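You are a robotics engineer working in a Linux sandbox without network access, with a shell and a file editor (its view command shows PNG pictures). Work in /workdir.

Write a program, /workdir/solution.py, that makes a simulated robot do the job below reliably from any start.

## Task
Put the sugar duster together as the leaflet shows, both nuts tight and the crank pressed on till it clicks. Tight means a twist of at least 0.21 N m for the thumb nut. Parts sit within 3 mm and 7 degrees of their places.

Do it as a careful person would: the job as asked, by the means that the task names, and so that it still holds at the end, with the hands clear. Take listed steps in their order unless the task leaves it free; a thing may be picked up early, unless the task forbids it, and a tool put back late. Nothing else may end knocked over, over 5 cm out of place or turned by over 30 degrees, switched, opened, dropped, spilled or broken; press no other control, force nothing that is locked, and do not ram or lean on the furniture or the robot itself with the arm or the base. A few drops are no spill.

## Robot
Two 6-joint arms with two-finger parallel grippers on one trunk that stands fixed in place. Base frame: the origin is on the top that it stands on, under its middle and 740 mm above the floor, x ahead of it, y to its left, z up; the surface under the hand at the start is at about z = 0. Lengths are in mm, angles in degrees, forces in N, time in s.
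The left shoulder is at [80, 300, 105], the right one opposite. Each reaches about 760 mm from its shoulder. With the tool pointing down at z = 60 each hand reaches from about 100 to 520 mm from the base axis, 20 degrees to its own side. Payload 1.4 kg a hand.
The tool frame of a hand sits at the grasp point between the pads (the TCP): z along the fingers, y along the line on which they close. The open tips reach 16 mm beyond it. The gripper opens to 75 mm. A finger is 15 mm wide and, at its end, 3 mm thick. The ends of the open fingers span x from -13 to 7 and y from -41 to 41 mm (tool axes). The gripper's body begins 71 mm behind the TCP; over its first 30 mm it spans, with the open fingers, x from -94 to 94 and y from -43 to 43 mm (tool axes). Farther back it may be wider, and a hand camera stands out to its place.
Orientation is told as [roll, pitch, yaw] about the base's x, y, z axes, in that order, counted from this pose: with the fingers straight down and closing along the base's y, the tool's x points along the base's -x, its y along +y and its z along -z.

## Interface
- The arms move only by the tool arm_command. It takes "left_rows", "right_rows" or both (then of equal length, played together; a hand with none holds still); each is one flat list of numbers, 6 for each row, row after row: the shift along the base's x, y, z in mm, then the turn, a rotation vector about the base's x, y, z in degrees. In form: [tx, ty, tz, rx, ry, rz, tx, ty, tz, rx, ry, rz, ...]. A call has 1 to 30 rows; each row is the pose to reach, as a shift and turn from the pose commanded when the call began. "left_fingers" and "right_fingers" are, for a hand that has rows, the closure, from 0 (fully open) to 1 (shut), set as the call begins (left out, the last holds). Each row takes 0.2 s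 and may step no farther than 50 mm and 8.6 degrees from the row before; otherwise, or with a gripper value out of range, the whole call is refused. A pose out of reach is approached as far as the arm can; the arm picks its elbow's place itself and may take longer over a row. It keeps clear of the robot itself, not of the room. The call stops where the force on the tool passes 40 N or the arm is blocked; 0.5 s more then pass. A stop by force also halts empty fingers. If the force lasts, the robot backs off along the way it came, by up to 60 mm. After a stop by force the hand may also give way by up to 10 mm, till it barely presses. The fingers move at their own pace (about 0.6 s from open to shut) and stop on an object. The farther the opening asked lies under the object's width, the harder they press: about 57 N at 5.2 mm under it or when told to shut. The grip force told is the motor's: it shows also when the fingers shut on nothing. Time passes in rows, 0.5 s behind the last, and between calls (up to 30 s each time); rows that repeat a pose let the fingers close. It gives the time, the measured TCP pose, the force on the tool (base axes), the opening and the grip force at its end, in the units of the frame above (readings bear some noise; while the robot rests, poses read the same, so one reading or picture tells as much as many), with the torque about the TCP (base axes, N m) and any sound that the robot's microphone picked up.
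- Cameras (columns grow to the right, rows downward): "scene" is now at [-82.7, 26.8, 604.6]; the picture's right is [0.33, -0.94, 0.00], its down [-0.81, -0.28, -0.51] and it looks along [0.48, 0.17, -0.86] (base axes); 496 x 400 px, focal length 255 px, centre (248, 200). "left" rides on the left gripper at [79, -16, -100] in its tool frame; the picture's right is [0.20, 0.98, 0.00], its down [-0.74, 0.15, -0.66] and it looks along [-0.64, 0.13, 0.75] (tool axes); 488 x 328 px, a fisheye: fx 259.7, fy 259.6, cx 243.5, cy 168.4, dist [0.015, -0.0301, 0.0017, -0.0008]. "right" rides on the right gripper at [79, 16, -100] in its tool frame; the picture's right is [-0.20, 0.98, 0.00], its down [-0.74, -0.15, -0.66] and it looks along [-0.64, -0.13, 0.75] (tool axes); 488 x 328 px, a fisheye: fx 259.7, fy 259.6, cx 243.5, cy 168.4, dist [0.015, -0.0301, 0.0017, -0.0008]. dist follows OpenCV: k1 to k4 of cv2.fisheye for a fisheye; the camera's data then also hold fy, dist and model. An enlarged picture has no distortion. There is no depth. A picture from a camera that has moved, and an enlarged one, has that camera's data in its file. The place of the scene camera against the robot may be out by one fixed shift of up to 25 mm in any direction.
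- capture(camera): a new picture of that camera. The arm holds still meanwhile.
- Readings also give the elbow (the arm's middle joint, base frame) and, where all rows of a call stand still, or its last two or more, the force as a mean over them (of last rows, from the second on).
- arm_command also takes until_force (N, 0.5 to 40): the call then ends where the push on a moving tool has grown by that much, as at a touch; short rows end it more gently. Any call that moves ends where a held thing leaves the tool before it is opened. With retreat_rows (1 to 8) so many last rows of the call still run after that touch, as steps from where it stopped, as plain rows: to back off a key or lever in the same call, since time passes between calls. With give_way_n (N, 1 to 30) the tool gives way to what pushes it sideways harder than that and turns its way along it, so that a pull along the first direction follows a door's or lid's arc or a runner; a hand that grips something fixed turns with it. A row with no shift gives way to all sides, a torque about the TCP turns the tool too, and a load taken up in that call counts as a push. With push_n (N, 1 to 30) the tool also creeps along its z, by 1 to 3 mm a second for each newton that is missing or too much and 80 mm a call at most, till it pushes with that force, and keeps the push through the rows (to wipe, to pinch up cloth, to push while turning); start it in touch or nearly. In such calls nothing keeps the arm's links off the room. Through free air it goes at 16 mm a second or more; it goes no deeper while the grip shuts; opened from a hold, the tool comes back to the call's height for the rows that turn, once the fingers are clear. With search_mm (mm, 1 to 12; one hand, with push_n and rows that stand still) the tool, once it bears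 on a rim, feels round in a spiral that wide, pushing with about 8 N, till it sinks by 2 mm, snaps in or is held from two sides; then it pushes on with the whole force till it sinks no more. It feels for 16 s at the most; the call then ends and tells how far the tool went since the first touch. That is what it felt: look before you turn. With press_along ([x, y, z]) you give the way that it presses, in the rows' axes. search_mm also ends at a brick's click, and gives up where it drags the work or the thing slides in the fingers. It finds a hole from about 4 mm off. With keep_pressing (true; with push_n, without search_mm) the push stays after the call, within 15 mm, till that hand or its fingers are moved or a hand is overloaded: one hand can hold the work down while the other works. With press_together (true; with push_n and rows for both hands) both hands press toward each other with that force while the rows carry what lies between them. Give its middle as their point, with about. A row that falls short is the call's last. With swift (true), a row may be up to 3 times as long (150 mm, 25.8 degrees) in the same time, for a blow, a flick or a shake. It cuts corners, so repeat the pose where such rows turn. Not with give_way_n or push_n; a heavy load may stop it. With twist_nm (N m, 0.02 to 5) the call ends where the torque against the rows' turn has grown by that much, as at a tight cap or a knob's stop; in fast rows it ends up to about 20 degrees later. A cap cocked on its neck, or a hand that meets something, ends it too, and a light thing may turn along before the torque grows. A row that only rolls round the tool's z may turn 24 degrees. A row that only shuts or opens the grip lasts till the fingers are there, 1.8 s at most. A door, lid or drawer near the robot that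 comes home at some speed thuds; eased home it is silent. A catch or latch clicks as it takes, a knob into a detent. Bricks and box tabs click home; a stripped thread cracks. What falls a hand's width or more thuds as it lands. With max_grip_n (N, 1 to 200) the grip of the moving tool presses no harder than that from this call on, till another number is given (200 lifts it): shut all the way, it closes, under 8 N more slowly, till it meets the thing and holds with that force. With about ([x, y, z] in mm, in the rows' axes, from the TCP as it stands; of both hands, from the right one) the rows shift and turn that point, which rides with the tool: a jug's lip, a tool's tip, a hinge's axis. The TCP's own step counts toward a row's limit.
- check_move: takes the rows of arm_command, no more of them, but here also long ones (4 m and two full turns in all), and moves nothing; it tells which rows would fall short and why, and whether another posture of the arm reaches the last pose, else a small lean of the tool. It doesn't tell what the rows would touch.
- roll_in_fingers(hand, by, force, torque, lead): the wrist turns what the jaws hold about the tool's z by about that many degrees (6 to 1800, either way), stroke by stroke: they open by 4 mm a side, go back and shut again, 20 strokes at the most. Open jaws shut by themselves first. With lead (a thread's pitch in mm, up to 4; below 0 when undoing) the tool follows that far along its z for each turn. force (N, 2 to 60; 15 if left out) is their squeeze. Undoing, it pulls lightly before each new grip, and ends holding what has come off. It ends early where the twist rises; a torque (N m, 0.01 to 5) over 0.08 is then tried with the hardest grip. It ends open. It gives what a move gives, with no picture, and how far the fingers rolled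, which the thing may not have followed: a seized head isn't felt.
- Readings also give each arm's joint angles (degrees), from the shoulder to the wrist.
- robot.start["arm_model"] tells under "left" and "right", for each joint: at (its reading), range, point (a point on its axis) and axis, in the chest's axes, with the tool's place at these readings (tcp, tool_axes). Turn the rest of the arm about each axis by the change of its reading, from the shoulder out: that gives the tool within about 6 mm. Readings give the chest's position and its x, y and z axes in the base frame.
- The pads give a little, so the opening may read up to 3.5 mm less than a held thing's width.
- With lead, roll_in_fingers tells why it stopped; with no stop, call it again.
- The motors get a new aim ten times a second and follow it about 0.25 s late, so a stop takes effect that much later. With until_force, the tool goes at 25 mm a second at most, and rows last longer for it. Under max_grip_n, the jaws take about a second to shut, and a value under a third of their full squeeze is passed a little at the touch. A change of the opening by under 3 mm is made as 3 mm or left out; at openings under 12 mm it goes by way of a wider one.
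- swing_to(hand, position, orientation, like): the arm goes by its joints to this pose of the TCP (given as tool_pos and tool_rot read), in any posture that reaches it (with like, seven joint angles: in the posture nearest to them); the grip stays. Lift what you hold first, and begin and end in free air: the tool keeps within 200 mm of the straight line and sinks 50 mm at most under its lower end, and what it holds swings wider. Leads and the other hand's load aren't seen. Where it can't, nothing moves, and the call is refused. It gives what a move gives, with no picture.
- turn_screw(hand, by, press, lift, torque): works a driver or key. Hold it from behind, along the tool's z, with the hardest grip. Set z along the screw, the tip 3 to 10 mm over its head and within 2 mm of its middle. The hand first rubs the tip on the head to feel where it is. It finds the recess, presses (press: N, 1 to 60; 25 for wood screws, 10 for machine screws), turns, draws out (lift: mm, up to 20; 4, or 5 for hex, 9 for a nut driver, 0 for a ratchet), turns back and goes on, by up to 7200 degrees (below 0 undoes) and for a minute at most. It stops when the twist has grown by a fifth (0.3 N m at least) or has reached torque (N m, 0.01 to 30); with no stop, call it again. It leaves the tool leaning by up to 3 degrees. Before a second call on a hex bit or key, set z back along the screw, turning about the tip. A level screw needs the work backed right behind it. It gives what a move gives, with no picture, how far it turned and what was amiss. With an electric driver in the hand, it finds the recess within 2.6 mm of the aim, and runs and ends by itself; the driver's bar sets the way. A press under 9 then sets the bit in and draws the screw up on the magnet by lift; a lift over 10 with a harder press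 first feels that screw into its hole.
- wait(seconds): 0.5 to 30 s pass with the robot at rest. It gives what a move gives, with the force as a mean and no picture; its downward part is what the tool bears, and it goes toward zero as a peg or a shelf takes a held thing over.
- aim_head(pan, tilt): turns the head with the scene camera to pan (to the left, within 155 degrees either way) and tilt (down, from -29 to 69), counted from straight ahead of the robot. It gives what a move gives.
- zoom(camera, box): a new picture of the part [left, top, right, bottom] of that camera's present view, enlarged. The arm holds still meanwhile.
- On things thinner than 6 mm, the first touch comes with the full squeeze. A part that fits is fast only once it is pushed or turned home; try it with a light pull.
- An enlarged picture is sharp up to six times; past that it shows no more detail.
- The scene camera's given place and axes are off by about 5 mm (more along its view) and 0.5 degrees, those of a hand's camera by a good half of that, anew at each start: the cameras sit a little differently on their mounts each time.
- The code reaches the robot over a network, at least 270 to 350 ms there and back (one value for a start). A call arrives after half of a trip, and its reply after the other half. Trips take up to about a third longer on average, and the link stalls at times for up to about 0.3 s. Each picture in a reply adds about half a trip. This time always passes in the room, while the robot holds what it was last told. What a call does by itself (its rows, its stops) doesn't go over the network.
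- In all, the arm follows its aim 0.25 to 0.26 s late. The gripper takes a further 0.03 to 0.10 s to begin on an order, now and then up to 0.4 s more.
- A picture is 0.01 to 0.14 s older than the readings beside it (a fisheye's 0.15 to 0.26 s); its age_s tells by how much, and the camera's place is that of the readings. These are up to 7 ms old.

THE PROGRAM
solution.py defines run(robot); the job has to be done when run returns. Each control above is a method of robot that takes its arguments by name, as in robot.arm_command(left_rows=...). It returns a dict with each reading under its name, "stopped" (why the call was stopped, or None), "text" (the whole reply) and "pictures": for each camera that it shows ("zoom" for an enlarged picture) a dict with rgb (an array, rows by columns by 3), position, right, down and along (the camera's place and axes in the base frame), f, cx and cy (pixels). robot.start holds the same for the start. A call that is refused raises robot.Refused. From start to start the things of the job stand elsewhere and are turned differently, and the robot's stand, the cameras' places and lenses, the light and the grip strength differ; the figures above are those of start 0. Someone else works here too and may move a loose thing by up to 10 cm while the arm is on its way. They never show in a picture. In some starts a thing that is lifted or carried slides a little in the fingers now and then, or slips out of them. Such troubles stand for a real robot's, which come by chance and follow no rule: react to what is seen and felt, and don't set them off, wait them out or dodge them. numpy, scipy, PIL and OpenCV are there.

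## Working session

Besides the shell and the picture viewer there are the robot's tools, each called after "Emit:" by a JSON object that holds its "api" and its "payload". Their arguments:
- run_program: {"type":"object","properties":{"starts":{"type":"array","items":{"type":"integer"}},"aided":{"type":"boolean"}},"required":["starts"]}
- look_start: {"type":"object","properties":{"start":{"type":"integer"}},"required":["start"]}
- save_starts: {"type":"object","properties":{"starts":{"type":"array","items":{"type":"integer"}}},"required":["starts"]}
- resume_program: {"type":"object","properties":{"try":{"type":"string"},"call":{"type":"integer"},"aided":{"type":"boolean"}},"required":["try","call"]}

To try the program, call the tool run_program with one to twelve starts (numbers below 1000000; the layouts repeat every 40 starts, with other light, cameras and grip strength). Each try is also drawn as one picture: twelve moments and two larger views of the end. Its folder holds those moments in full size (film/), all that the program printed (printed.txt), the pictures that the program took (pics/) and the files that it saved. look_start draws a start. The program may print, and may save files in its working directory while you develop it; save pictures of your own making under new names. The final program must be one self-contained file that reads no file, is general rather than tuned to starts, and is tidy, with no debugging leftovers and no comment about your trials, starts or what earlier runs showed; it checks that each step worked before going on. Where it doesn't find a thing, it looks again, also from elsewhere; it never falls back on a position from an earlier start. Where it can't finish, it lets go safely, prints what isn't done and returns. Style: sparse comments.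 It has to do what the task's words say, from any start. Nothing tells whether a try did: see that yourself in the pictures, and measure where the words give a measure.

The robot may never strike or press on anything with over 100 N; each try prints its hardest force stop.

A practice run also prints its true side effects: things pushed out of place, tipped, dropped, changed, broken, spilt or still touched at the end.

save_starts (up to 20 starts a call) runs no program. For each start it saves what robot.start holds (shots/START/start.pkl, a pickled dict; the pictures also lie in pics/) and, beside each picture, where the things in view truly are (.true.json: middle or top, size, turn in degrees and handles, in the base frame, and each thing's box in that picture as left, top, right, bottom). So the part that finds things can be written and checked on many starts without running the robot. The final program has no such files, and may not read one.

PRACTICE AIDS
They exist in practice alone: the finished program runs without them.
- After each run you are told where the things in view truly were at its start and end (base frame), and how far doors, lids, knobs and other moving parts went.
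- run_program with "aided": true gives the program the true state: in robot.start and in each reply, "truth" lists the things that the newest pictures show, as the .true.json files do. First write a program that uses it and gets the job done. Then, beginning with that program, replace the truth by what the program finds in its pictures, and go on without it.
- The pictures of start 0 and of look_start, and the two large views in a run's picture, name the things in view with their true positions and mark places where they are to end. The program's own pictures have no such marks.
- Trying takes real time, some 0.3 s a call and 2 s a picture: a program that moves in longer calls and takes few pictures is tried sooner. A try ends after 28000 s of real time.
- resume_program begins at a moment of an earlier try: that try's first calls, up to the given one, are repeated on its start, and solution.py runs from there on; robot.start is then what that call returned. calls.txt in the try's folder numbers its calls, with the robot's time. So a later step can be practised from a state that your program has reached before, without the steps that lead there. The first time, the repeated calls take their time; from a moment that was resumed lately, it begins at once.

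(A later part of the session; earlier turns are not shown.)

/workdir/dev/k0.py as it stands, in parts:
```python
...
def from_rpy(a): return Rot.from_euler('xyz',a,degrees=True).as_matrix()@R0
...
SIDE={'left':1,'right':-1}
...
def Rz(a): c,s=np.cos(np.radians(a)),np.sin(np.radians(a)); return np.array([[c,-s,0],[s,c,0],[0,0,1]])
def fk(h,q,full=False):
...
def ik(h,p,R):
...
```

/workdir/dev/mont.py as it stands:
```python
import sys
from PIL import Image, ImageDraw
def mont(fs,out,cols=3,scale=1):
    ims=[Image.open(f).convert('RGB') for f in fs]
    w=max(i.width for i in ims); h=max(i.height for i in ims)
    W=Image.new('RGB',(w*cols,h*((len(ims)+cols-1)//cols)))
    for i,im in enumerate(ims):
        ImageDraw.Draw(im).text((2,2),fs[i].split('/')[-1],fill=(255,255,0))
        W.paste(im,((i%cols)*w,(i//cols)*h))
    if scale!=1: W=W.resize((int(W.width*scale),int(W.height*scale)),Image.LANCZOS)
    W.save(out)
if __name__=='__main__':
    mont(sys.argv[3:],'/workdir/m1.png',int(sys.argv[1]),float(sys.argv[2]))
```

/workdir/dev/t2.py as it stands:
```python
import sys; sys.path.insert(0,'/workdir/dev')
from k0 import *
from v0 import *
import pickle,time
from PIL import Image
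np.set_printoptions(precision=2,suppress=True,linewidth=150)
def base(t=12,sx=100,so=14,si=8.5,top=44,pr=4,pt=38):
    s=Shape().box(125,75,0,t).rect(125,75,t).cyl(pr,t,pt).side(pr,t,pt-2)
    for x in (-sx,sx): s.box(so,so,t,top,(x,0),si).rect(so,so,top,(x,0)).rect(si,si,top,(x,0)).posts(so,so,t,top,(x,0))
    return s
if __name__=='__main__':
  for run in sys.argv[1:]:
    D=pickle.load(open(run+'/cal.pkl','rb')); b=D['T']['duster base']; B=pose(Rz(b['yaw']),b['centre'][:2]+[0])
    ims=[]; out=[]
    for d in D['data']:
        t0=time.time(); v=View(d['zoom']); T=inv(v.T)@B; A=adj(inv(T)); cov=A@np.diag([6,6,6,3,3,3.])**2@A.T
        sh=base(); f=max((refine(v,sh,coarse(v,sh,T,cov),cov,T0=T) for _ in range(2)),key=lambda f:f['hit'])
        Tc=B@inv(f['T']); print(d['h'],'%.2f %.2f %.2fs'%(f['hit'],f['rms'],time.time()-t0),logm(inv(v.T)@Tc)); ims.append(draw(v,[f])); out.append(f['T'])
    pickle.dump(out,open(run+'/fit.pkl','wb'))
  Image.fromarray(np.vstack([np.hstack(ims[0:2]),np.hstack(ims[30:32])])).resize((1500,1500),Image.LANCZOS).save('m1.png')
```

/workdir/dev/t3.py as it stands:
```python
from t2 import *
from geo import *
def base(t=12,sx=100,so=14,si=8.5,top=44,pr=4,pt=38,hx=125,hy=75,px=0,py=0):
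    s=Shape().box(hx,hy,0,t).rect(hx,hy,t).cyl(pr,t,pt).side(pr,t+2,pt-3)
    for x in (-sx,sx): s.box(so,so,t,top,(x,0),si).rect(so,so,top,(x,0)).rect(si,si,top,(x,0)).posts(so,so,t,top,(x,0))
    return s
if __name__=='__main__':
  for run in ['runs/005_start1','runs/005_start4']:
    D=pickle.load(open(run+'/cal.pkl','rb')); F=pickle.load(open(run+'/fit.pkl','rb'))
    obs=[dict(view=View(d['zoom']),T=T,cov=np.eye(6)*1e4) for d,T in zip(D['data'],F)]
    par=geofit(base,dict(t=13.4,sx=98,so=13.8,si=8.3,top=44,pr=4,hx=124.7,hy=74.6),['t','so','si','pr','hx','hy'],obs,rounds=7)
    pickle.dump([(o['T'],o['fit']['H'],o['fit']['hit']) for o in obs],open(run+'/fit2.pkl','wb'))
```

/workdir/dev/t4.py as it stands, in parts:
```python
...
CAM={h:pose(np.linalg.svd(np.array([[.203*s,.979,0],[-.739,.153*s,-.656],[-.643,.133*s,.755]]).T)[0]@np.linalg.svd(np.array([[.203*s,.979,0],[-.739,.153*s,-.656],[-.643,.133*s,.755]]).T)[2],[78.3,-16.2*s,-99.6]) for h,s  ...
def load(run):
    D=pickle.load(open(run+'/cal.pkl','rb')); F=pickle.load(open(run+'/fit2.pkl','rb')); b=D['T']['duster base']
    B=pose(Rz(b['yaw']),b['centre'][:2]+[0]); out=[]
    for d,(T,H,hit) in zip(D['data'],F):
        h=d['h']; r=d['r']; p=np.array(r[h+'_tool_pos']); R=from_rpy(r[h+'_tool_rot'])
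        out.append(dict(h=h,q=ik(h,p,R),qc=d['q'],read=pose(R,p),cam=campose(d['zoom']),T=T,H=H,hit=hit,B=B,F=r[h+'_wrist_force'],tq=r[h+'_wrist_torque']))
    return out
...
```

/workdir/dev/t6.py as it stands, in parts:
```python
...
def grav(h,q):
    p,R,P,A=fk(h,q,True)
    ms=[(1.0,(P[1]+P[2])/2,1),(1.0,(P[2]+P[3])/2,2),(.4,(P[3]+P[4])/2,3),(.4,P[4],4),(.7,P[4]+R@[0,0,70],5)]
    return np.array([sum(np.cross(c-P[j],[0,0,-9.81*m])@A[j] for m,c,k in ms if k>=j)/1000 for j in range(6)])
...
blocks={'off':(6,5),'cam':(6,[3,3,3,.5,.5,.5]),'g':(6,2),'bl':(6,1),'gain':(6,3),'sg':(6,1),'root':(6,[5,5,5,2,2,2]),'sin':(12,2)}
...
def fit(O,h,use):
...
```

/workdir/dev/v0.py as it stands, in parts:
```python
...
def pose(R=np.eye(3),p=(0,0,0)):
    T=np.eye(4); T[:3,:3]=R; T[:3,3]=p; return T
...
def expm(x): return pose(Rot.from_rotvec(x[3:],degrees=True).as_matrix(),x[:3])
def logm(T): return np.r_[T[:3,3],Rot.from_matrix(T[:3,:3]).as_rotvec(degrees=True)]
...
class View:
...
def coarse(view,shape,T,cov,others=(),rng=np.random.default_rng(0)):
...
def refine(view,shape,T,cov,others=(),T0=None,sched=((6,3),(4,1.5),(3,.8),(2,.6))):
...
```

Emit:
{"api": "run_program", "payload": {"starts": [1,3,4,8], "aided": true}}

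```text
start 1: the program ran to its end; ended at 348 s after 162 calls; force stops 0; side effects: none; picture: runs/009_start1/film.png
truly, at the start (base frame, mm): duster base middle [346.0, 91.0, 22.0], turned -98.0 degrees; bearing ring middle [272.0, 264.0, 9.0], turned -169.0 degrees; catch pan middle [292.0, 450.0, 16.0], turned -90.0 degrees; wire grid middle [448.0, 450.0, 17.0], turned -90.0 degrees; hopper bridge middle [488.0, -210.0, 17.0], turned -90.0 degrees; square column middle [495.0, 345.0, 66.0], turned -90.0 degrees; square column middle [495.0, 290.0, 66.0], turned -90.0 degrees; spout collar middle [164.0, -352.0, 15.0], turned -79.0 degrees; hopper tube middle [145.0, -144.0, 26.0], turned 131.0 degrees; sieve cup middle [254.0, -250.0, 32.0], turned -13.0 degrees; stirring paddle middle [361.0, -126.0, 49.0], turned -126.0 degrees; hopper lid middle [343.0, -203.0, 12.0], turned 125.0 degrees; shaft bush middle [356.0, -278.0, 14.0], turned -178.0 degrees; thumb nut middle [325.0, 320.0, 11.0], turned -90.0 degrees; thumb nut middle [368.0, 310.0, 11.0], turned 107.0 degrees; crank handle middle [427.0, -180.0, 19.0], turned 86.0 degrees
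truly, at the end (base frame, mm): duster base middle [346.0, 91.0, 22.0], turned -98.0 degrees; bearing ring middle [272.0, 264.0, 9.0], turned -169.0 degrees; catch pan middle [292.0, 450.0, 16.0], turned -90.0 degrees; wire grid middle [448.0, 450.0, 17.0], turned -90.0 degrees; hopper bridge middle [488.0, -210.0, 17.0], turned -90.0 degrees; square column middle [495.0, 345.0, 66.0], turned -90.0 degrees; square column middle [495.0, 290.0, 66.0], turned -90.0 degrees; spout collar middle [164.0, -352.0, 15.0], turned -79.0 degrees; hopper tube middle [145.0, -144.0, 26.0], turned 131.0 degrees; sieve cup middle [254.0, -250.0, 32.0], turned -13.0 degrees; stirring paddle middle [361.0, -126.0, 49.0], turned -126.0 degrees; hopper lid middle [343.0, -203.0, 12.0], turned 125.0 degrees; shaft bush middle [356.0, -278.0, 14.0], turned -178.0 degrees; thumb nut middle [325.0, 320.0, 11.0], turned -90.0 degrees; thumb nut middle [368.0, 310.0, 11.0], turned 107.0 degrees; crank handle middle [427.0, -180.0, 19.0], turned 86.0 degrees
side [ 28.51427591  -5.3782834  110.55059337 -15.15686042  28.52304527
  40.06195968]
top [ 28.0644081   -2.26391789 121.95589958 -29.67630517  28.07317748
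 130.06170191]

start 3: the program ran to its end; ended at 355 s after 162 calls; force stops 0; side effects: none; picture: runs/009_start3/film.png
truly, at the start (base frame, mm): duster base middle [353.0, 97.0, 22.0], turned -89.0 degrees; bearing ring middle [170.0, 285.0, 5.0], turned 141.0 degrees; catch pan middle [300.0, 431.0, 16.0], turned -101.0 degrees; wire grid middle [453.0, 451.0, 17.0], turned -89.0 degrees; hopper bridge middle [488.0, -210.0, 17.0], turned -90.0 degrees; square column middle [501.0, 346.0, 66.0], turned -89.0 degrees; square column middle [502.0, 291.0, 66.0], turned -89.0 degrees; spout collar middle [304.0, -379.0, 15.0], turned 44.0 degrees; hopper tube middle [177.0, -322.0, 26.0], turned -166.0 degrees; sieve cup middle [103.0, -130.0, 28.0], turned 90.0 degrees; stirring paddle middle [352.0, -97.0, 49.0], turned -84.0 degrees; hopper lid middle [333.0, -198.0, 12.0], turned 81.0 degrees; shaft bush middle [425.0, -279.0, 14.0], turned -70.0 degrees; thumb nut middle [332.0, 320.0, 11.0], turned -89.0 degrees; thumb nut middle [445.0, 362.0, 11.0], turned -179.0 degrees; crank handle middle [407.0, -156.0, 19.0], turned -71.0 degrees
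truly, at the end (base frame, mm): duster base middle [353.0, 97.0, 22.0], turned -89.0 degrees; bearing ring middle [170.0, 285.0, 5.0], turned 141.0 degrees; catch pan middle [300.0, 431.0, 16.0], turned -101.0 degrees; wire grid middle [453.0, 451.0, 17.0], turned -89.0 degrees; hopper bridge middle [488.0, -210.0, 17.0], turned -90.0 degrees; square column middle [501.0, 346.0, 66.0], turned -89.0 degrees; square column middle [502.0, 291.0, 66.0], turned -89.0 degrees; spout collar middle [304.0, -379.0, 15.0], turned 44.0 degrees; hopper tube middle [177.0, -322.0, 26.0], turned -166.0 degrees; sieve cup middle [103.0, -130.0, 28.0], turned 90.0 degrees; stirring paddle middle [352.0, -97.0, 49.0], turned -84.0 degrees; hopper lid middle [333.0, -198.0, 12.0], turned 81.0 degrees; shaft bush middle [425.0, -279.0, 14.0], turned -70.0 degrees; thumb nut middle [332.0, 320.0, 11.0], turned -89.0 degrees; thumb nut middle [445.0, 362.0, 11.0], turned -179.0 degrees; crank handle middle [407.0, -156.0, 19.0], turned -71.0 degrees
side [ 28.49444488  -5.50783469 110.80451185 -15.25798909  28.5163497
  40.11050627]
top [ 28.04815484  -2.37482772 122.20604623 -29.79196653  28.07005976
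 130.10986585]

start 4: the program ran to its end; ended at 342 s after 162 calls; force stops 0; side effects: none; picture: runs/009_start4/film.png
truly, at the start (base frame, mm): duster base middle [373.0, -40.0, 22.0], turned 175.0 degrees; bearing ring middle [138.0, 154.0, 5.0], turned 18.0 degrees; catch pan middle [292.0, 350.0, 16.0], turned -90.0 degrees; wire grid middle [448.0, 350.0, 17.0], turned -90.0 degrees; hopper bridge middle [488.0, -310.0, 17.0], turned -90.0 degrees; square column middle [495.0, 245.0, 66.0], turned -90.0 degrees; square column middle [495.0, 190.0, 66.0], turned -90.0 degrees; spout collar middle [258.0, -225.0, 19.0], turned -90.0 degrees; hopper tube middle [136.0, -415.0, 26.0], turned 136.0 degrees; sieve cup middle [146.0, -227.0, 28.0], turned -177.0 degrees; stirring paddle middle [333.0, -207.0, 49.0], turned 31.0 degrees; hopper lid middle [317.0, -399.0, 12.0], turned -100.0 degrees; shaft bush middle [321.0, -460.0, 10.0], turned 85.0 degrees; thumb nut middle [349.0, 194.0, 11.0], turned -113.0 degrees; thumb nut middle [411.0, 230.0, 11.0], turned -41.0 degrees; crank handle middle [405.0, -409.0, 19.0], turned -44.0 degrees
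truly, at the end (base frame, mm): duster base middle [373.0, -40.0, 22.0], turned 175.0 degrees; bearing ring middle [138.0, 154.0, 5.0], turned 18.0 degrees; catch pan middle [292.0, 350.0, 16.0], turned -90.0 degrees; wire grid middle [448.0, 350.0, 17.0], turned -90.0 degrees; hopper bridge middle [488.0, -310.0, 17.0], turned -90.0 degrees; square column middle [495.0, 245.0, 66.0], turned -90.0 degrees; square column middle [495.0, 190.0, 66.0], turned -90.0 degrees; spout collar middle [258.0, -225.0, 19.0], turned -90.0 degrees; hopper tube middle [136.0, -415.0, 26.0], turned 136.0 degrees; sieve cup middle [146.0, -227.0, 28.0], turned -177.0 degrees; stirring paddle middle [333.0, -207.0, 49.0], turned 31.0 degrees; hopper lid middle [317.0, -399.0, 12.0], turned -100.0 degrees; shaft bush middle [321.0, -460.0, 10.0], turned 85.0 degrees; thumb nut middle [349.0, 194.0, 11.0], turned -113.0 degrees; thumb nut middle [411.0, 230.0, 11.0], turned -41.0 degrees; crank handle middle [405.0, -409.0, 19.0], turned -44.0 degrees
side [ 28.53888381  -5.36689699 110.58190857 -15.21115076  28.54107574
  40.08021594]
top [ 28.09047316  -2.24317211 121.97950949 -29.73242006  28.09266509
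 130.08015177]

start 8: the program ran to its end; ended at 352 s after 162 calls; force stops 0; side effects: none; picture: runs/009_start8/film.png
truly, at the start (base frame, mm): duster base middle [344.0, 93.0, 22.0], turned -92.0 degrees; catch pan middle [292.0, 450.0, 16.0], turned -90.0 degrees; wire grid middle [448.0, 450.0, 17.0], turned -90.0 degrees; hopper bridge middle [488.0, -210.0, 17.0], turned -90.0 degrees; square column middle [495.0, 345.0, 66.0], turned -90.0 degrees; square column middle [495.0, 290.0, 66.0], turned -90.0 degrees; spout collar middle [124.0, -141.0, 15.0], turned 42.0 degrees; hopper tube middle [258.0, -210.0, 30.0], turned -90.0 degrees; sieve cup middle [258.0, -295.0, 32.0], turned -90.0 degrees; stirring paddle middle [235.0, -110.0, 49.0], turned -45.0 degrees; hopper lid middle [335.0, -210.0, 12.0], turned -90.0 degrees; shaft bush middle [390.0, -246.0, 14.0], turned 0.0 degrees; thumb nut middle [330.0, 286.0, 11.0], turned 127.0 degrees; thumb nut middle [338.0, 343.0, 11.0], turned 9.0 degrees; crank handle middle [300.0, -110.0, 19.0], turned 104.0 degrees; hopper tray middle [370.0, -210.0, 7.0], turned -90.0 degrees
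truly, at the end (base frame, mm): duster base middle [286.0, 99.0, 22.0], turned -105.0 degrees; bearing ring middle [156.0, 333.0, 5.0], turned 106.0 degrees; catch pan middle [292.0, 450.0, 16.0], turned -90.0 degrees; wire grid middle [448.0, 450.0, 17.0], turned -90.0 degrees; hopper bridge middle [488.0, -210.0, 17.0], turned -90.0 degrees; square column middle [495.0, 345.0, 66.0], turned -90.0 degrees; square column middle [495.0, 290.0, 66.0], turned -90.0 degrees; spout collar middle [124.0, -141.0, 15.0], turned 42.0 degrees; hopper tube middle [258.0, -210.0, 30.0], turned -90.0 degrees; sieve cup middle [258.0, -295.0, 32.0], turned -90.0 degrees; stirring paddle middle [235.0, -110.0, 49.0], turned -45.0 degrees; hopper lid middle [335.0, -210.0, 12.0], turned -90.0 degrees; shaft bush middle [390.0, -246.0, 14.0], turned 0.0 degrees; thumb nut middle [330.0, 286.0, 11.0], turned 127.0 degrees; thumb nut middle [338.0, 343.0, 11.0], turned 9.0 degrees; crank handle middle [300.0, -110.0, 19.0], turned 104.0 degrees
side [ 28.58466199  -5.20636699 110.30378079 -15.12436975  28.56930306
  40.02585272]
top [ 28.13205431  -2.09733586 121.69967291 -29.62969067  28.11669542
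 130.02630455]
```

```bash
cd /workdir; R=$(ls -d runs/*/ | tail -1); cat ${R}printed.txt | head -c 1300; python3 dev/mont.py 2 1.6 $(ls ${R}pics/*zoom.png | tail -4)
```

```text
side [ 28.58466199  -5.20636699 110.30378079 -15.12436975  28.56930306
  40.02585272]
top [ 28.13205431  -2.09733586 121.69967291 -29.62969067  28.11669542
 130.02630455]
```

View /workdir/m1.png

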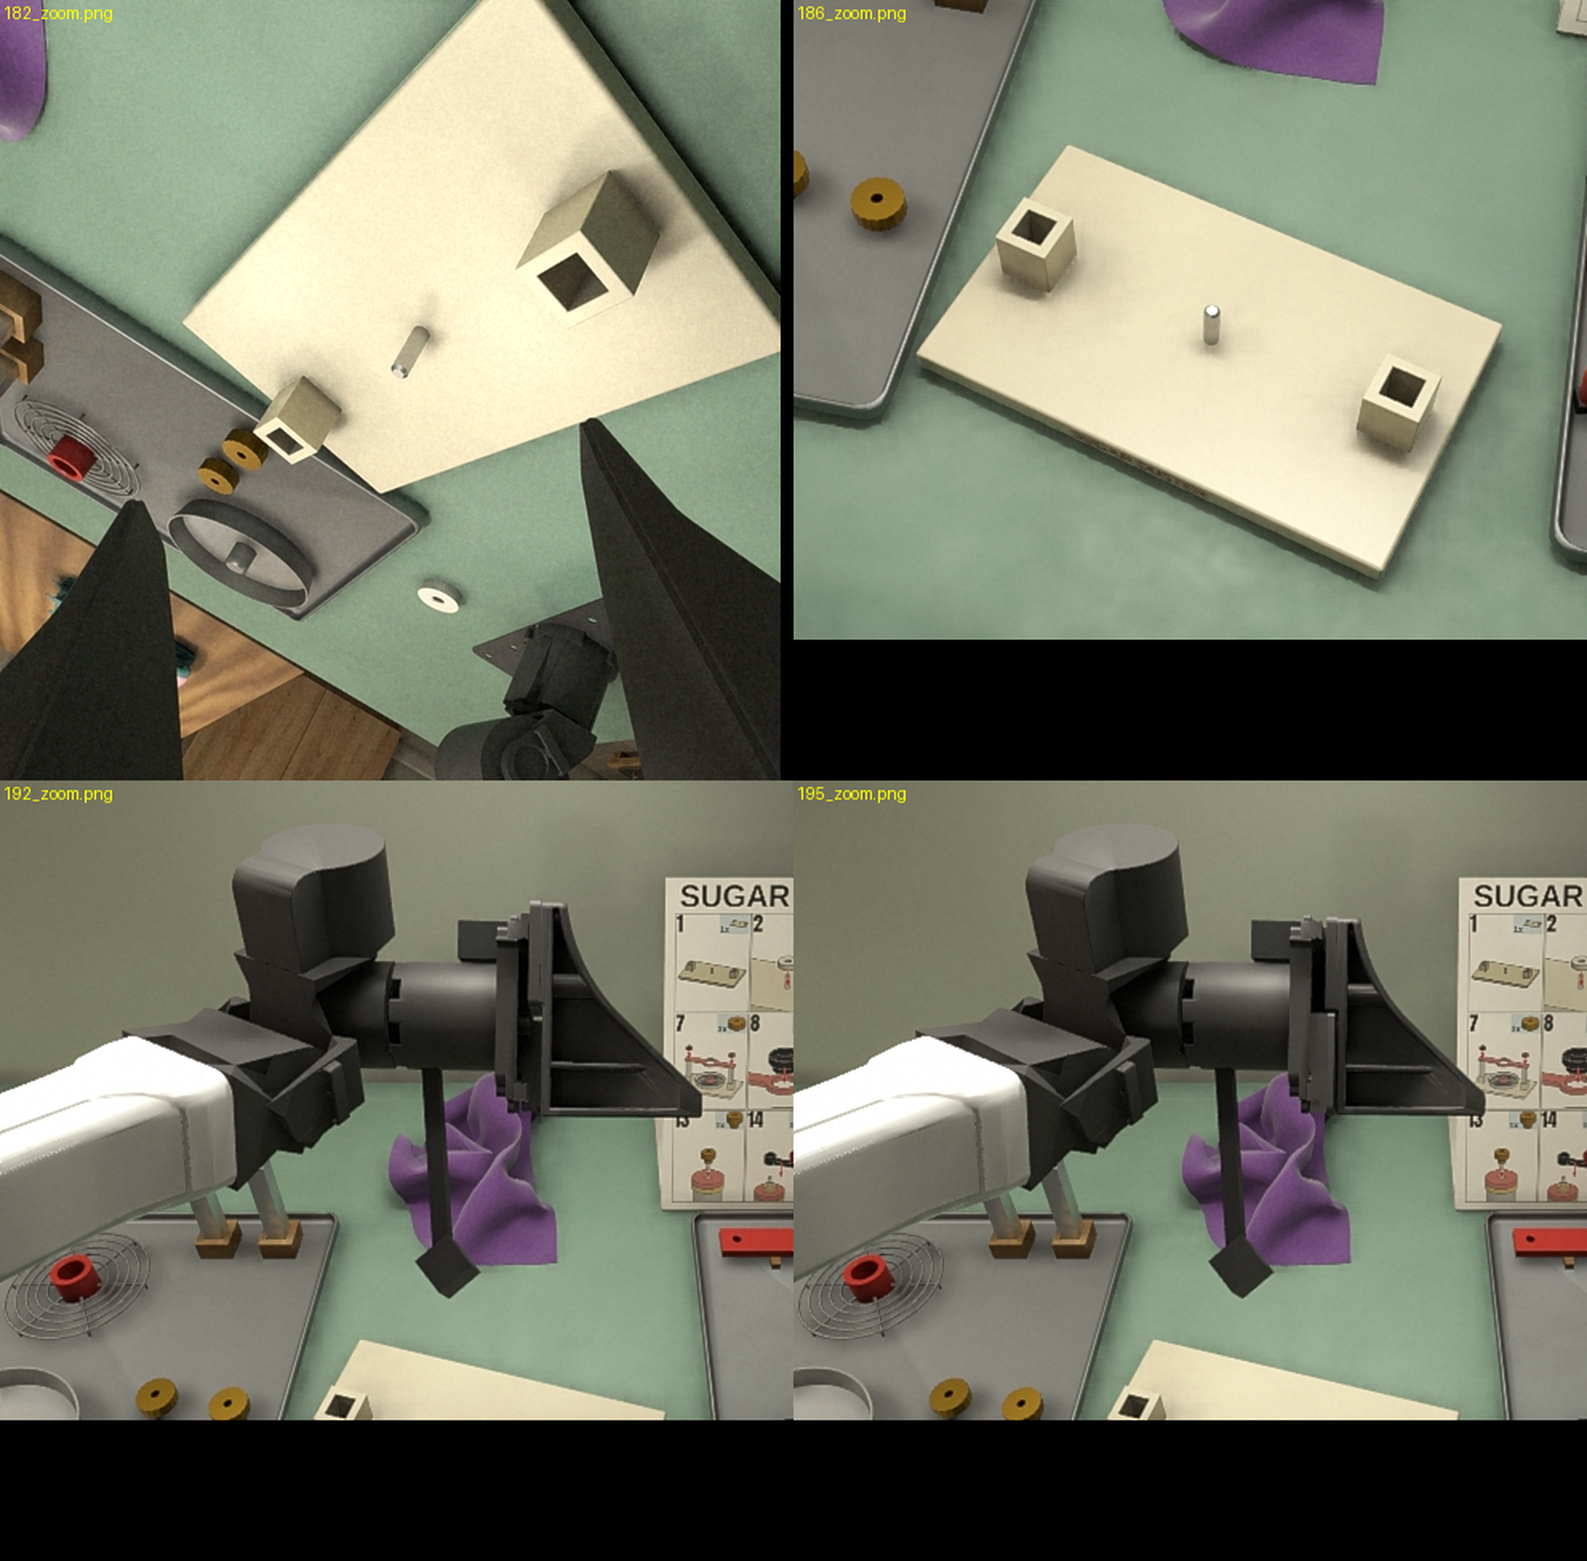

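```bash
cd /workdir; cat > dev/t8.py <<'EOF'
from t3 import *
from t4 import CAM
sh=base(t=13.4,sx=98,so=13.85,si=8.3,top=44,pr=3.97,hx=124.7,hy=74.65)
for run in sys.argv[1:]:
    D=pickle.load(open(run+'/cal.pkl','rb')); out=[]
    for d in D['data']:
        b=d['base']; B=pose(Rz(b['yaw']),b['centre'][:2]+[0])
        v=View(d['zoom']); T=inv(v.T)@B; A=adj(inv(T)); cov=A@np.diag([6,6,6,3,3,3.])**2@A.T
        f=max((refine(v,sh,coarse(v,sh,T,cov),cov*100,T0=T) for _ in range(4)),key=lambda f:f['hit']*len(f['e']))
        h=d['h']; r=d['r']
        out.append(dict(h=h,qc=d['q'],read=pose(from_rpy(r[h+'_tool_rot']),r[h+'_tool_pos']),cam=v.T,T=f['T'],H=f['H'],hit=f['hit'],B=B,r=r,key=tuple(b['centre'])))
    pickle.dump(out,open(run+'/obs.pkl','wb')); print(run,np.array([o['hit'] for o in out]),[o['key'][0] for o in out][::4])
    for h in SIDE:
        E=np.array([logm(inv(CAM[h])@inv(o['read'])@o['cam']) for o in out if o['h']==h]); print(E.mean(0),E.std(0))
EOF
python3 dev/t8.py runs/009*
python3 - <<'EOF'
import sys; sys.path.insert(0,'/workdir/dev')
from t4 import *
import json
R='runs/008_start1/pics/'
def ray(n,u):
    j=json.load(open(R+n+'_zoom.json')); return CAM['left'][:3,:3]@np.array([(u[0]/.9-j['cx'])/j['f'],(u[1]/.9-j['cy'])/j['f'],1])
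obs=[('018',(160,139),-37.5),('018',(277,161),37.5),('025',(242,594-439),12.4),('028',(1114-878,590-439),0)]
for n,u,y in obs[:2]+obs[2:]:
    d=ray(n,u); print(n,y,d/d[2])
A=[];b=[]
for n,u,y in obs[:2]:
    d=ray(n,u); d/=np.linalg.norm(d); M=np.eye(3)-np.outer(d,d); A.append(M); b.append(M@(CAM['left'][:3,3]-[0,y+np.sign(y)*1,0]))
print(np.linalg.lstsq(np.vstack(A),np.concatenate(b),rcond=None)[0])
EOF
```

```text
runs/009_start1 [0.98 0.78 0.96 0.97 0.87 0.8  0.96 0.88 0.95 0.92 0.81 0.95 0.89 0.94 0.84 0.88 0.96 0.85 0.97 0.98 0.96 0.92 0.94 0.98 0.91 0.91 0.93 0.96 0.97
 0.98 0.95 0.93 0.93 0.93 0.94 0.87 0.93 0.94 0.95 0.96 0.92 0.96 0.95 0.94 0.91 0.98 0.96 0.93] [346.0, 346.0, 346.0, 346.0, 346.0, 346.0, 346.0, 346.0, 346.0, 346.0, 346.0, 346.0]
[-0.35 -0.38 -0.27 -0.05 -0.06 -0.02] [0.31 0.27 0.38 0.07 0.04 0.03]
[-0.42 -0.57 -0.75  0.02 -0.05  0.02] [0.66 0.3  0.46 0.04 0.05 0.04]
runs/009_start3 [0.97 0.77 0.95 0.97 0.93 0.81 0.95 0.88 0.94 0.98 0.85 0.97 0.93 0.95 0.9  0.93 0.93 0.8  0.96 0.94 0.94 0.88 0.93 0.94 0.85 0.97 0.95 0.94 0.94
 0.93 0.93 0.93 0.94 0.89 0.88 0.85 0.94 0.94 0.91 0.94 0.95 0.87 0.88 0.94 0.98 0.93 0.93 0.93] [353.0, 353.0, 353.0, 353.0, 353.0, 353.0, 353.0, 353.0, 353.0, 353.0, 353.0, 353.0]
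[-0.34 -0.38 -0.45 -0.04 -0.02  0.04] [0.34 0.23 0.28 0.03 0.03 0.03]
[-0.11 -0.56 -0.93 -0.04 -0.04  0.01] [0.65 0.3  0.25 0.03 0.03 0.03]
runs/009_start4 [0.82 0.87 0.86 0.88 0.85 0.83 0.69 0.89 0.84 0.9  0.88 0.83 0.87 0.87 0.85 0.86 0.89 0.89 0.89 0.89 0.88 0.84 0.82 0.89 0.75 0.82 0.74 0.78 0.76
 0.9  0.89 0.85 0.75 0.86 0.92 0.85 0.81 0.88 0.89 0.86 0.72 0.78 0.83 0.88 0.88 0.86 0.64 0.9 ] [373.0, 373.0, 373.0, 373.0, 373.0, 373.0, 373.0, 373.0, 373.0, 373.0, 373.0, 373.0]
[ 0.2  -0.37 -0.45  0.03  0.04  0.02] [0.2  0.24 0.23 0.07 0.04 0.05]
[ 0.03 -0.26  0.09 -0.1   0.03  0.02] [0.37 0.24 0.17 0.06 0.05 0.04]
runs/009_start8 [0.97 0.81 0.94 0.96 0.91 0.8  0.93 0.86 0.94 0.96 0.95 0.94 0.94 0.9  0.87 0.81 0.79 0.94 0.76 0.95 0.91 0.93 0.86 0.93 0.96 0.94 0.91 0.95 0.96
 0.97 0.96 0.97 0.94 0.96 0.9  0.87 0.94 0.97 0.96 0.93 0.89 0.98 0.92 0.93 0.94 0.96 0.97 0.95] [344.0, 344.0, 344.0, 286.0, 286.0, 286.0, 286.0, 286.0, 286.0, 286.0, 286.0, 286.0]
[ 0.17 -0.41 -0.26  0.05 -0.05  0.05] [0.21 0.22 0.23 0.06 0.05 0.07]
[-0.12 -0.35  0.2  -0.09 -0.03  0.09] [0.44 0.26 0.27 0.07 0.04 0.06]
018 -37.5 [-0.62 -0.19  1.  ]
018 37.5 [-0.63  0.48  1.  ]
025 12.4 [-0.63  0.27  1.  ]
028 0 [-0.61  0.23  1.  ]
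[ 7.03  0.09 14.95]
```

```bash
cd /workdir; cat > dev/t9.py <<'EOF'
from t6 import *
def prep2(run,src):
    O=pickle.load(open(run+'/obs.pkl','rb')); key=O[-1]['key']; O=[o for o in O if o['key']==key]
    for o in O:
        h=o['h']; T=o['cam']@inv(CAM[h]) if src=='cam' else o['read']; o['q']=ik(h,T[:3,3],T[:3,:3]); o['g']=grav(h,o['q'])
        o['dir']=np.tanh((o['qc']-o['q'])/.3)
        o['L']=np.linalg.cholesky(np.linalg.inv(np.linalg.inv(o['H'])+np.diag([.2,.2,.2,.05,.05,.05])**2)).T
    return O
import io,contextlib
if __name__=='__main__':
  uses=[['off','cam'],['off','cam','root'],['off','cam','gain'],['off','cam','g'],['off','cam','sin'],['off','cam','g','sg','bl'],['off','cam','root','g'],['off','cam','root','g','gain'],['off','cam','root','g','sin','sg','bl']]
  for src in ('cam','read'):
    for use in uses if src=='cam' else uses[:1]+uses[-1:]:
        res=[]
        for run in ['runs/009_start1','runs/009_start3','runs/009_start8']:
            O=prep2(run,src)
            for h in SIDE:
                with contextlib.redirect_stdout(io.StringIO()): E,Os=fit(O,h,use)
                res.append(np.r_[np.sqrt((E**2).mean(0)),np.mean([((o['L']@e)**2).sum() for o,e in zip(Os,E)])])
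        print(src,use,np.mean(res,0),np.array(res)[:,-1].round(1),flush=True)
EOF
time python3 dev/t9.py
```

```text
cam ['off', 'cam'] [ 0.58  0.62  0.64  0.4   0.22  0.14 24.46] [19.1 13.6 18.  30.8 20.8 44.4]
cam ['off', 'cam', 'root'] [0.38 0.42 0.37 0.11 0.11 0.1  7.04] [5.3 6.6 5.9 9.  6.8 8.6]
cam ['off', 'cam', 'gain'] [ 0.53  0.6   0.55  0.39  0.23  0.15 20.57] [13.6 10.2 18.9 25.8 17.8 37.1]
cam ['off', 'cam', 'g'] [ 0.59  0.66  0.5   0.38  0.22  0.11 22.45] [15.4 11.8 19.5 25.4 20.6 42. ]
cam ['off', 'cam', 'sin'] [ 0.51  0.6   0.57  0.36  0.24  0.16 18.61] [11.4  9.3 18.  24.  16.5 32.4]
cam ['off', 'cam', 'g', 'sg', 'bl'] [ 0.53  0.56  0.51  0.35  0.2   0.12 18.7 ] [13.4  9.3 15.4 22.  13.4 38.6]
cam ['off', 'cam', 'root', 'g'] [0.35 0.39 0.29 0.1  0.08 0.07 5.24] [4.1 4.1 4.7 6.5 5.1 7. ]
cam ['off', 'cam', 'root', 'g', 'gain'] [0.33 0.38 0.27 0.09 0.08 0.07 4.8 ] [3.8 3.9 4.4 5.6 4.3 6.8]
cam ['off', 'cam', 'root', 'g', 'sin', 'sg', 'bl'] [0.27 0.27 0.25 0.09 0.07 0.06 3.18] [2.8 2.7 2.9 4.3 1.2 5.2]
read ['off', 'cam'] [ 0.55  0.6   0.64  0.41  0.21  0.14 23.28] [15.9 14.6 18.4 30.8 19.  41. ]
read ['off', 'cam', 'root', 'g', 'sin', 'sg', 'bl'] [0.27 0.25 0.23 0.08 0.07 0.07 3.08] [2.3 3.3 3.  4.2 0.8 4.8]
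real	0m59.815s
user	1m5.937s
sys	0m0.164s
```

```bash
cd /workdir; cat > dev/t10.py <<'EOF'
from t9 import *
blocks['g']=(6,[.1,.2,.2,.7,.7,.7]); blocks['off']=(6,[2,1,1,3,3,3]); blocks['cam']=(6,[2,2,2,.3,.3,.3]); blocks['bl']=(6,.15)
def model2(h,o,x):
    z=np.zeros(6); q=o['q']+x['off']+x['g']*o['g']+x['bl']*o['dir']
    p,R=fk(h,q); C=pose(p=[60,300*SIDE[h],0]); return C@expm(x['root'])@inv(C)@pose(R,p)@CAM[h]@expm(x['cam'])
import t6; t6.model=model2; blocks['root']=(6,[3,3,3,1,1,.01])
for run in ['runs/009_start1','runs/009_start3','runs/009_start4','runs/009_start8']:
    O=prep2(run,'read')
    for h in SIDE: fit(O,h,['off','cam','root','g','bl'])
print(np.array([o['g'] for o in O[::5]]))
EOF
python3 dev/t10.py
```

```text
left ['off', 'cam', 'root', 'g', 'bl'] rms [0.36 0.22 0.25 0.08 0.07 0.06]
      off [-0.81 -0.12 -0.32 -1.92 -3.17 -2.49]
      cam [-0.62  0.93  0.95 -0.16 -0.05  0.02]
      root [-6.58  2.69  0.62  0.36 -0.44  0.  ]
      g [-0.    0.04  0.1   0.2   1.31 -0.  ]
      bl [ 0.08 -0.   -0.    0.    0.   -0.01]
right ['off', 'cam', 'root', 'g', 'bl'] rms [0.26 0.43 0.3  0.08 0.09 0.07]
      off [ 0.58  0.52 -0.95 -3.43  0.08 -3.98]
      cam [-1.5   1.77  0.8   0.03 -0.11 -0.04]
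      root [-10.6   -0.81   1.75   0.09  -0.73   0.  ]
      g [ 0.    0.03  0.11  0.21  1.29 -0.  ]
      bl [-0.02  0.02 -0.01  0.03 -0.05  0.  ]
left ['off', 'cam', 'root', 'g', 'bl'] rms [0.43 0.27 0.19 0.07 0.07 0.07]
      off [-1.29  0.29 -0.29  2.47 -2.24 -3.98]
      cam [-0.18  0.56  1.55 -0.05 -0.07 -0.  ]
      root [ 9.22 -2.67 -2.44  0.22 -0.85  0.  ]
      g [ 0.    0.04  0.08  0.2   1.07 -0.  ]
      bl [ 0.03 -0.01  0.02 -0.01  0.04 -0.01]
right ['off', 'cam', 'root', 'g', 'bl'] rms [0.34 0.44 0.26 0.09 0.07 0.08]
      off [-0.85  0.94 -0.63  3.53 -2.01  4.08]
      cam [ 1.08 -2.83 -3.03 -0.02 -0.08 -0.11]
      root [11.07 -5.42 -1.22 -0.32 -1.03 -0.  ]
      g [-0.    0.02  0.1   0.28  1.88 -0.  ]
      bl [ 0.05 -0.    0.01 -0.01  0.03 -0.02]
left ['off', 'cam', 'root', 'g', 'bl'] rms [0.29 0.35 0.22 0.06 0.07 0.09]
      off [-0.55  0.26 -0.58  2.11 -0.63  5.07]
      cam [-0.34  1.69 -3.02 -0.17  0.15  0.08]
      root [ 7.06  2.46 -0.5   0.38 -0.48  0.  ]
      g [-0.    0.04  0.05  0.29  1.41  0.  ]
      bl [ 0.04 -0.02  0.02  0.01  0.11  0.04]
right ['off', 'cam', 'root', 'g', 'bl'] rms [0.37 0.48 0.44 0.1  0.12 0.11]
      off [-1.7   0.17 -1.33  6.46 -1.33  1.87]
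      cam [ 1.46 -0.61  0.53 -0.23 -0.01 -0.08]
      root [18.97  2.79 -4.87 -0.72 -0.39 -0.  ]
      g [-0.    0.03  0.16  0.4   1.52  0.  ]
      bl [-0.03 -0.09  0.01  0.09 -0.1  -0.11]
left ['off', 'cam', 'root', 'g', 'bl'] rms [0.16 0.25 0.24 0.08 0.06 0.04]
      off [-0.41  0.26  0.34  1.6   0.   -2.21]
      cam [ 2.23  0.19 -0.47  0.13 -0.05 -0.15]
      root [ 7.36 -2.17 -4.39  0.25 -0.86  0.  ]
      g [ 0.    0.02 -0.06  0.39  1.06 -0.  ]
      bl [-0.01 -0.01 -0.05 -0.09 -0.1  -0.09]
right ['off', 'cam', 'root', 'g', 'bl'] rms [0.35 0.47 0.32 0.12 0.11 0.09]
      off [ 0.46  0.41 -1.15 -3.93 -1.42  3.55]
      cam [-0.4   0.75  2.56 -0.01 -0.3  -0.18]
      root [-12.24  -9.93  -0.27  -0.49  -1.07   0.  ]
      g [ 0.    0.05  0.14  0.11  1.27 -0.  ]
      bl [-0.01  0.02  0.01  0.01  0.09 -0.01]
[[ 0.    6.3   5.16  0.22 -0.23 -0.  ]
 [ 0.    3.87  5.58  0.64  0.05 -0.  ]
 [ 0.    3.29  5.01  0.29  0.13 -0.  ]
 [ 0.    6.61  5.73  0.79  0.    0.  ]
 [ 0.    8.36  5.13  0.31  0.08  0.  ]
 [ 0.    4.39  5.43  0.55  0.06 -0.  ]
 [ 0.    7.59  5.24  0.31  0.05  0.  ]
 [ 0.    6.78  5.58  0.65 -0.2  -0.  ]]
```

```bash
cd /workdir; ls -la . dev runs shots | head -120
```

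```text
.:
total 2260
drwxr-xr-x  7 agent agent    4096 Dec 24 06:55 .
drwxr-xr-x 22 root  root     4096 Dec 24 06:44 ..
drwxr-xr-x  2 agent agent    4096 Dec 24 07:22 dev
-rw-r--r--  1 agent agent 2271622 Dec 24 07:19 m1.png
drwxr-xr-x  2 agent agent    4096 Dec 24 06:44 pics
drwxr-xr-x 16 agent agent    4096 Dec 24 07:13 runs
drwxr-xr-x 22 agent agent    4096 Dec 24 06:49 shots
-rw-r--r--  1 agent agent    7236 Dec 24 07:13 solution.py
drwxr-xr-x  3 agent agent    4096 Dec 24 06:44 start0

dev:
total 92
drwxr-xr-x 2 agent agent 4096 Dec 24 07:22 .
drwxr-xr-x 7 agent agent 4096 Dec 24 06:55 ..
-rw-r--r-- 1 agent agent 1598 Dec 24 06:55 e1.py
-rw-r--r-- 1 agent agent 3160 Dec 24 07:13 e2.py
-rw-r--r-- 1 agent agent 1439 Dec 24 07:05 e3.py
-rw-r--r-- 1 agent agent 1269 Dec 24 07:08 e4.py
-rw-r--r-- 1 agent agent 1849 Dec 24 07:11 e5.py
-rw-r--r-- 1 agent agent 1306 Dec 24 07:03 geo.py
-rw-r--r-- 1 agent agent 4076 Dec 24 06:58 k0.py
-rw-r--r-- 1 agent agent  986 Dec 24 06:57 k1.py
-rw-r--r-- 1 agent agent  606 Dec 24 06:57 mont.py
-rw-r--r-- 1 agent agent  418 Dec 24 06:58 t1.py
-rw-r--r-- 1 agent agent  615 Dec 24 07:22 t10.py
-rw-r--r-- 1 agent agent 1194 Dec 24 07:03 t2.py
-rw-r--r-- 1 agent agent  797 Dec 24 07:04 t3.py
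-rw-r--r-- 1 agent agent 1377 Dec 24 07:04 t4.py
-rw-r--r-- 1 agent agent  402 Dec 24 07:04 t5.py
-rw-r--r-- 1 agent agent 2052 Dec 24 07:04 t6.py
-rw-r--r-- 1 agent agent  494 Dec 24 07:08 t7.py
-rw-r--r-- 1 agent agent  931 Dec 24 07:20 t8.py
-rw-r--r-- 1 agent agent 1226 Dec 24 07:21 t9.py
-rw-r--r-- 1 agent agent 8015 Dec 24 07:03 v0.py

runs:
total 64
drwxr-xr-x 16 agent agent 4096 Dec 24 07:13 .
drwxr-xr-x  7 agent agent 4096 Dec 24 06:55 ..
drwxr-xr-x  4 agent agent 4096 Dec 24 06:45 001_start0
drwxr-xr-x  4 agent agent 4096 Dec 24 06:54 003_start0
drwxr-xr-x  4 agent agent 4096 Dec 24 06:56 004_start0
drwxr-xr-x  4 agent agent 4096 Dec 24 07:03 005_start1
drwxr-xr-x  4 agent agent 4096 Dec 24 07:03 005_start4
drwxr-xr-x  4 agent agent 4096 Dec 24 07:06 006_start1
drwxr-xr-x  4 agent agent 4096 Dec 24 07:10 007_start1
drwxr-xr-x  4 agent agent 4096 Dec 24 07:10 007_start2
drwxr-xr-x  4 agent agent 4096 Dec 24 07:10 007_start3
drwxr-xr-x  4 agent agent 4096 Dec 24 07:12 008_start1
drwxr-xr-x  4 agent agent 4096 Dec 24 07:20 009_start1
drwxr-xr-x  4 agent agent 4096 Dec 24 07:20 009_start3
drwxr-xr-x  4 agent agent 4096 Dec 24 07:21 009_start4
drwxr-xr-x  4 agent agent 4096 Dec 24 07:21 009_start8

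shots:
total 88
drwxr-xr-x 22 agent agent 4096 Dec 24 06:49 .
drwxr-xr-x  7 agent agent 4096 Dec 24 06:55 ..
drwxr-xr-x  3 agent agent 4096 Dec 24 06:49 0
drwxr-xr-x  3 agent agent 4096 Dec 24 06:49 1
drwxr-xr-x  3 agent agent 4096 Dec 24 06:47 10
drwxr-xr-x  3 agent agent 4096 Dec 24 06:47 11
drwxr-xr-x  3 agent agent 4096 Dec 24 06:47 12
drwxr-xr-x  3 agent agent 4096 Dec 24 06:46 13
drwxr-xr-x  3 agent agent 4096 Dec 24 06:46 14
drwxr-xr-x  3 agent agent 4096 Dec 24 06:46 15
drwxr-xr-x  3 agent agent 4096 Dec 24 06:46 16
drwxr-xr-x  3 agent agent 4096 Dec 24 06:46 17
drwxr-xr-x  3 agent agent 4096 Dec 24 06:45 18
drwxr-xr-x  3 agent agent 4096 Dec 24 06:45 19
drwxr-xr-x  3 agent agent 4096 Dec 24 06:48 2
drwxr-xr-x  3 agent agent 4096 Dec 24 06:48 3
drwxr-xr-x  3 agent agent 4096 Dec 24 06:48 4
drwxr-xr-x  3 agent agent 4096 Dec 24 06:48 5
drwxr-xr-x  3 agent agent 4096 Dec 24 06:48 6
drwxr-xr-x  3 agent agent 4096 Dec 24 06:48 7
drwxr-xr-x  3 agent agent 4096 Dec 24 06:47 8
drwxr-xr-x  3 agent agent 4096 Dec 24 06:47 9
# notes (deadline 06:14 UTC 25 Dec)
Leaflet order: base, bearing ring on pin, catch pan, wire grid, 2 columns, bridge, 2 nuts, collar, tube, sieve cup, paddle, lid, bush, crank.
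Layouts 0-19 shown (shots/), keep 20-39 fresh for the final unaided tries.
Base: plate 124.7x74.65 half, top edge z13.4 (14), sockets at +-98, outer half 13.85, inner 8.3, top 44; pin r4.
dev/v0.py = edge fitter, dev/geo.py = geometry fit. Starts of one run_program call run in parallel (2 cores).
```

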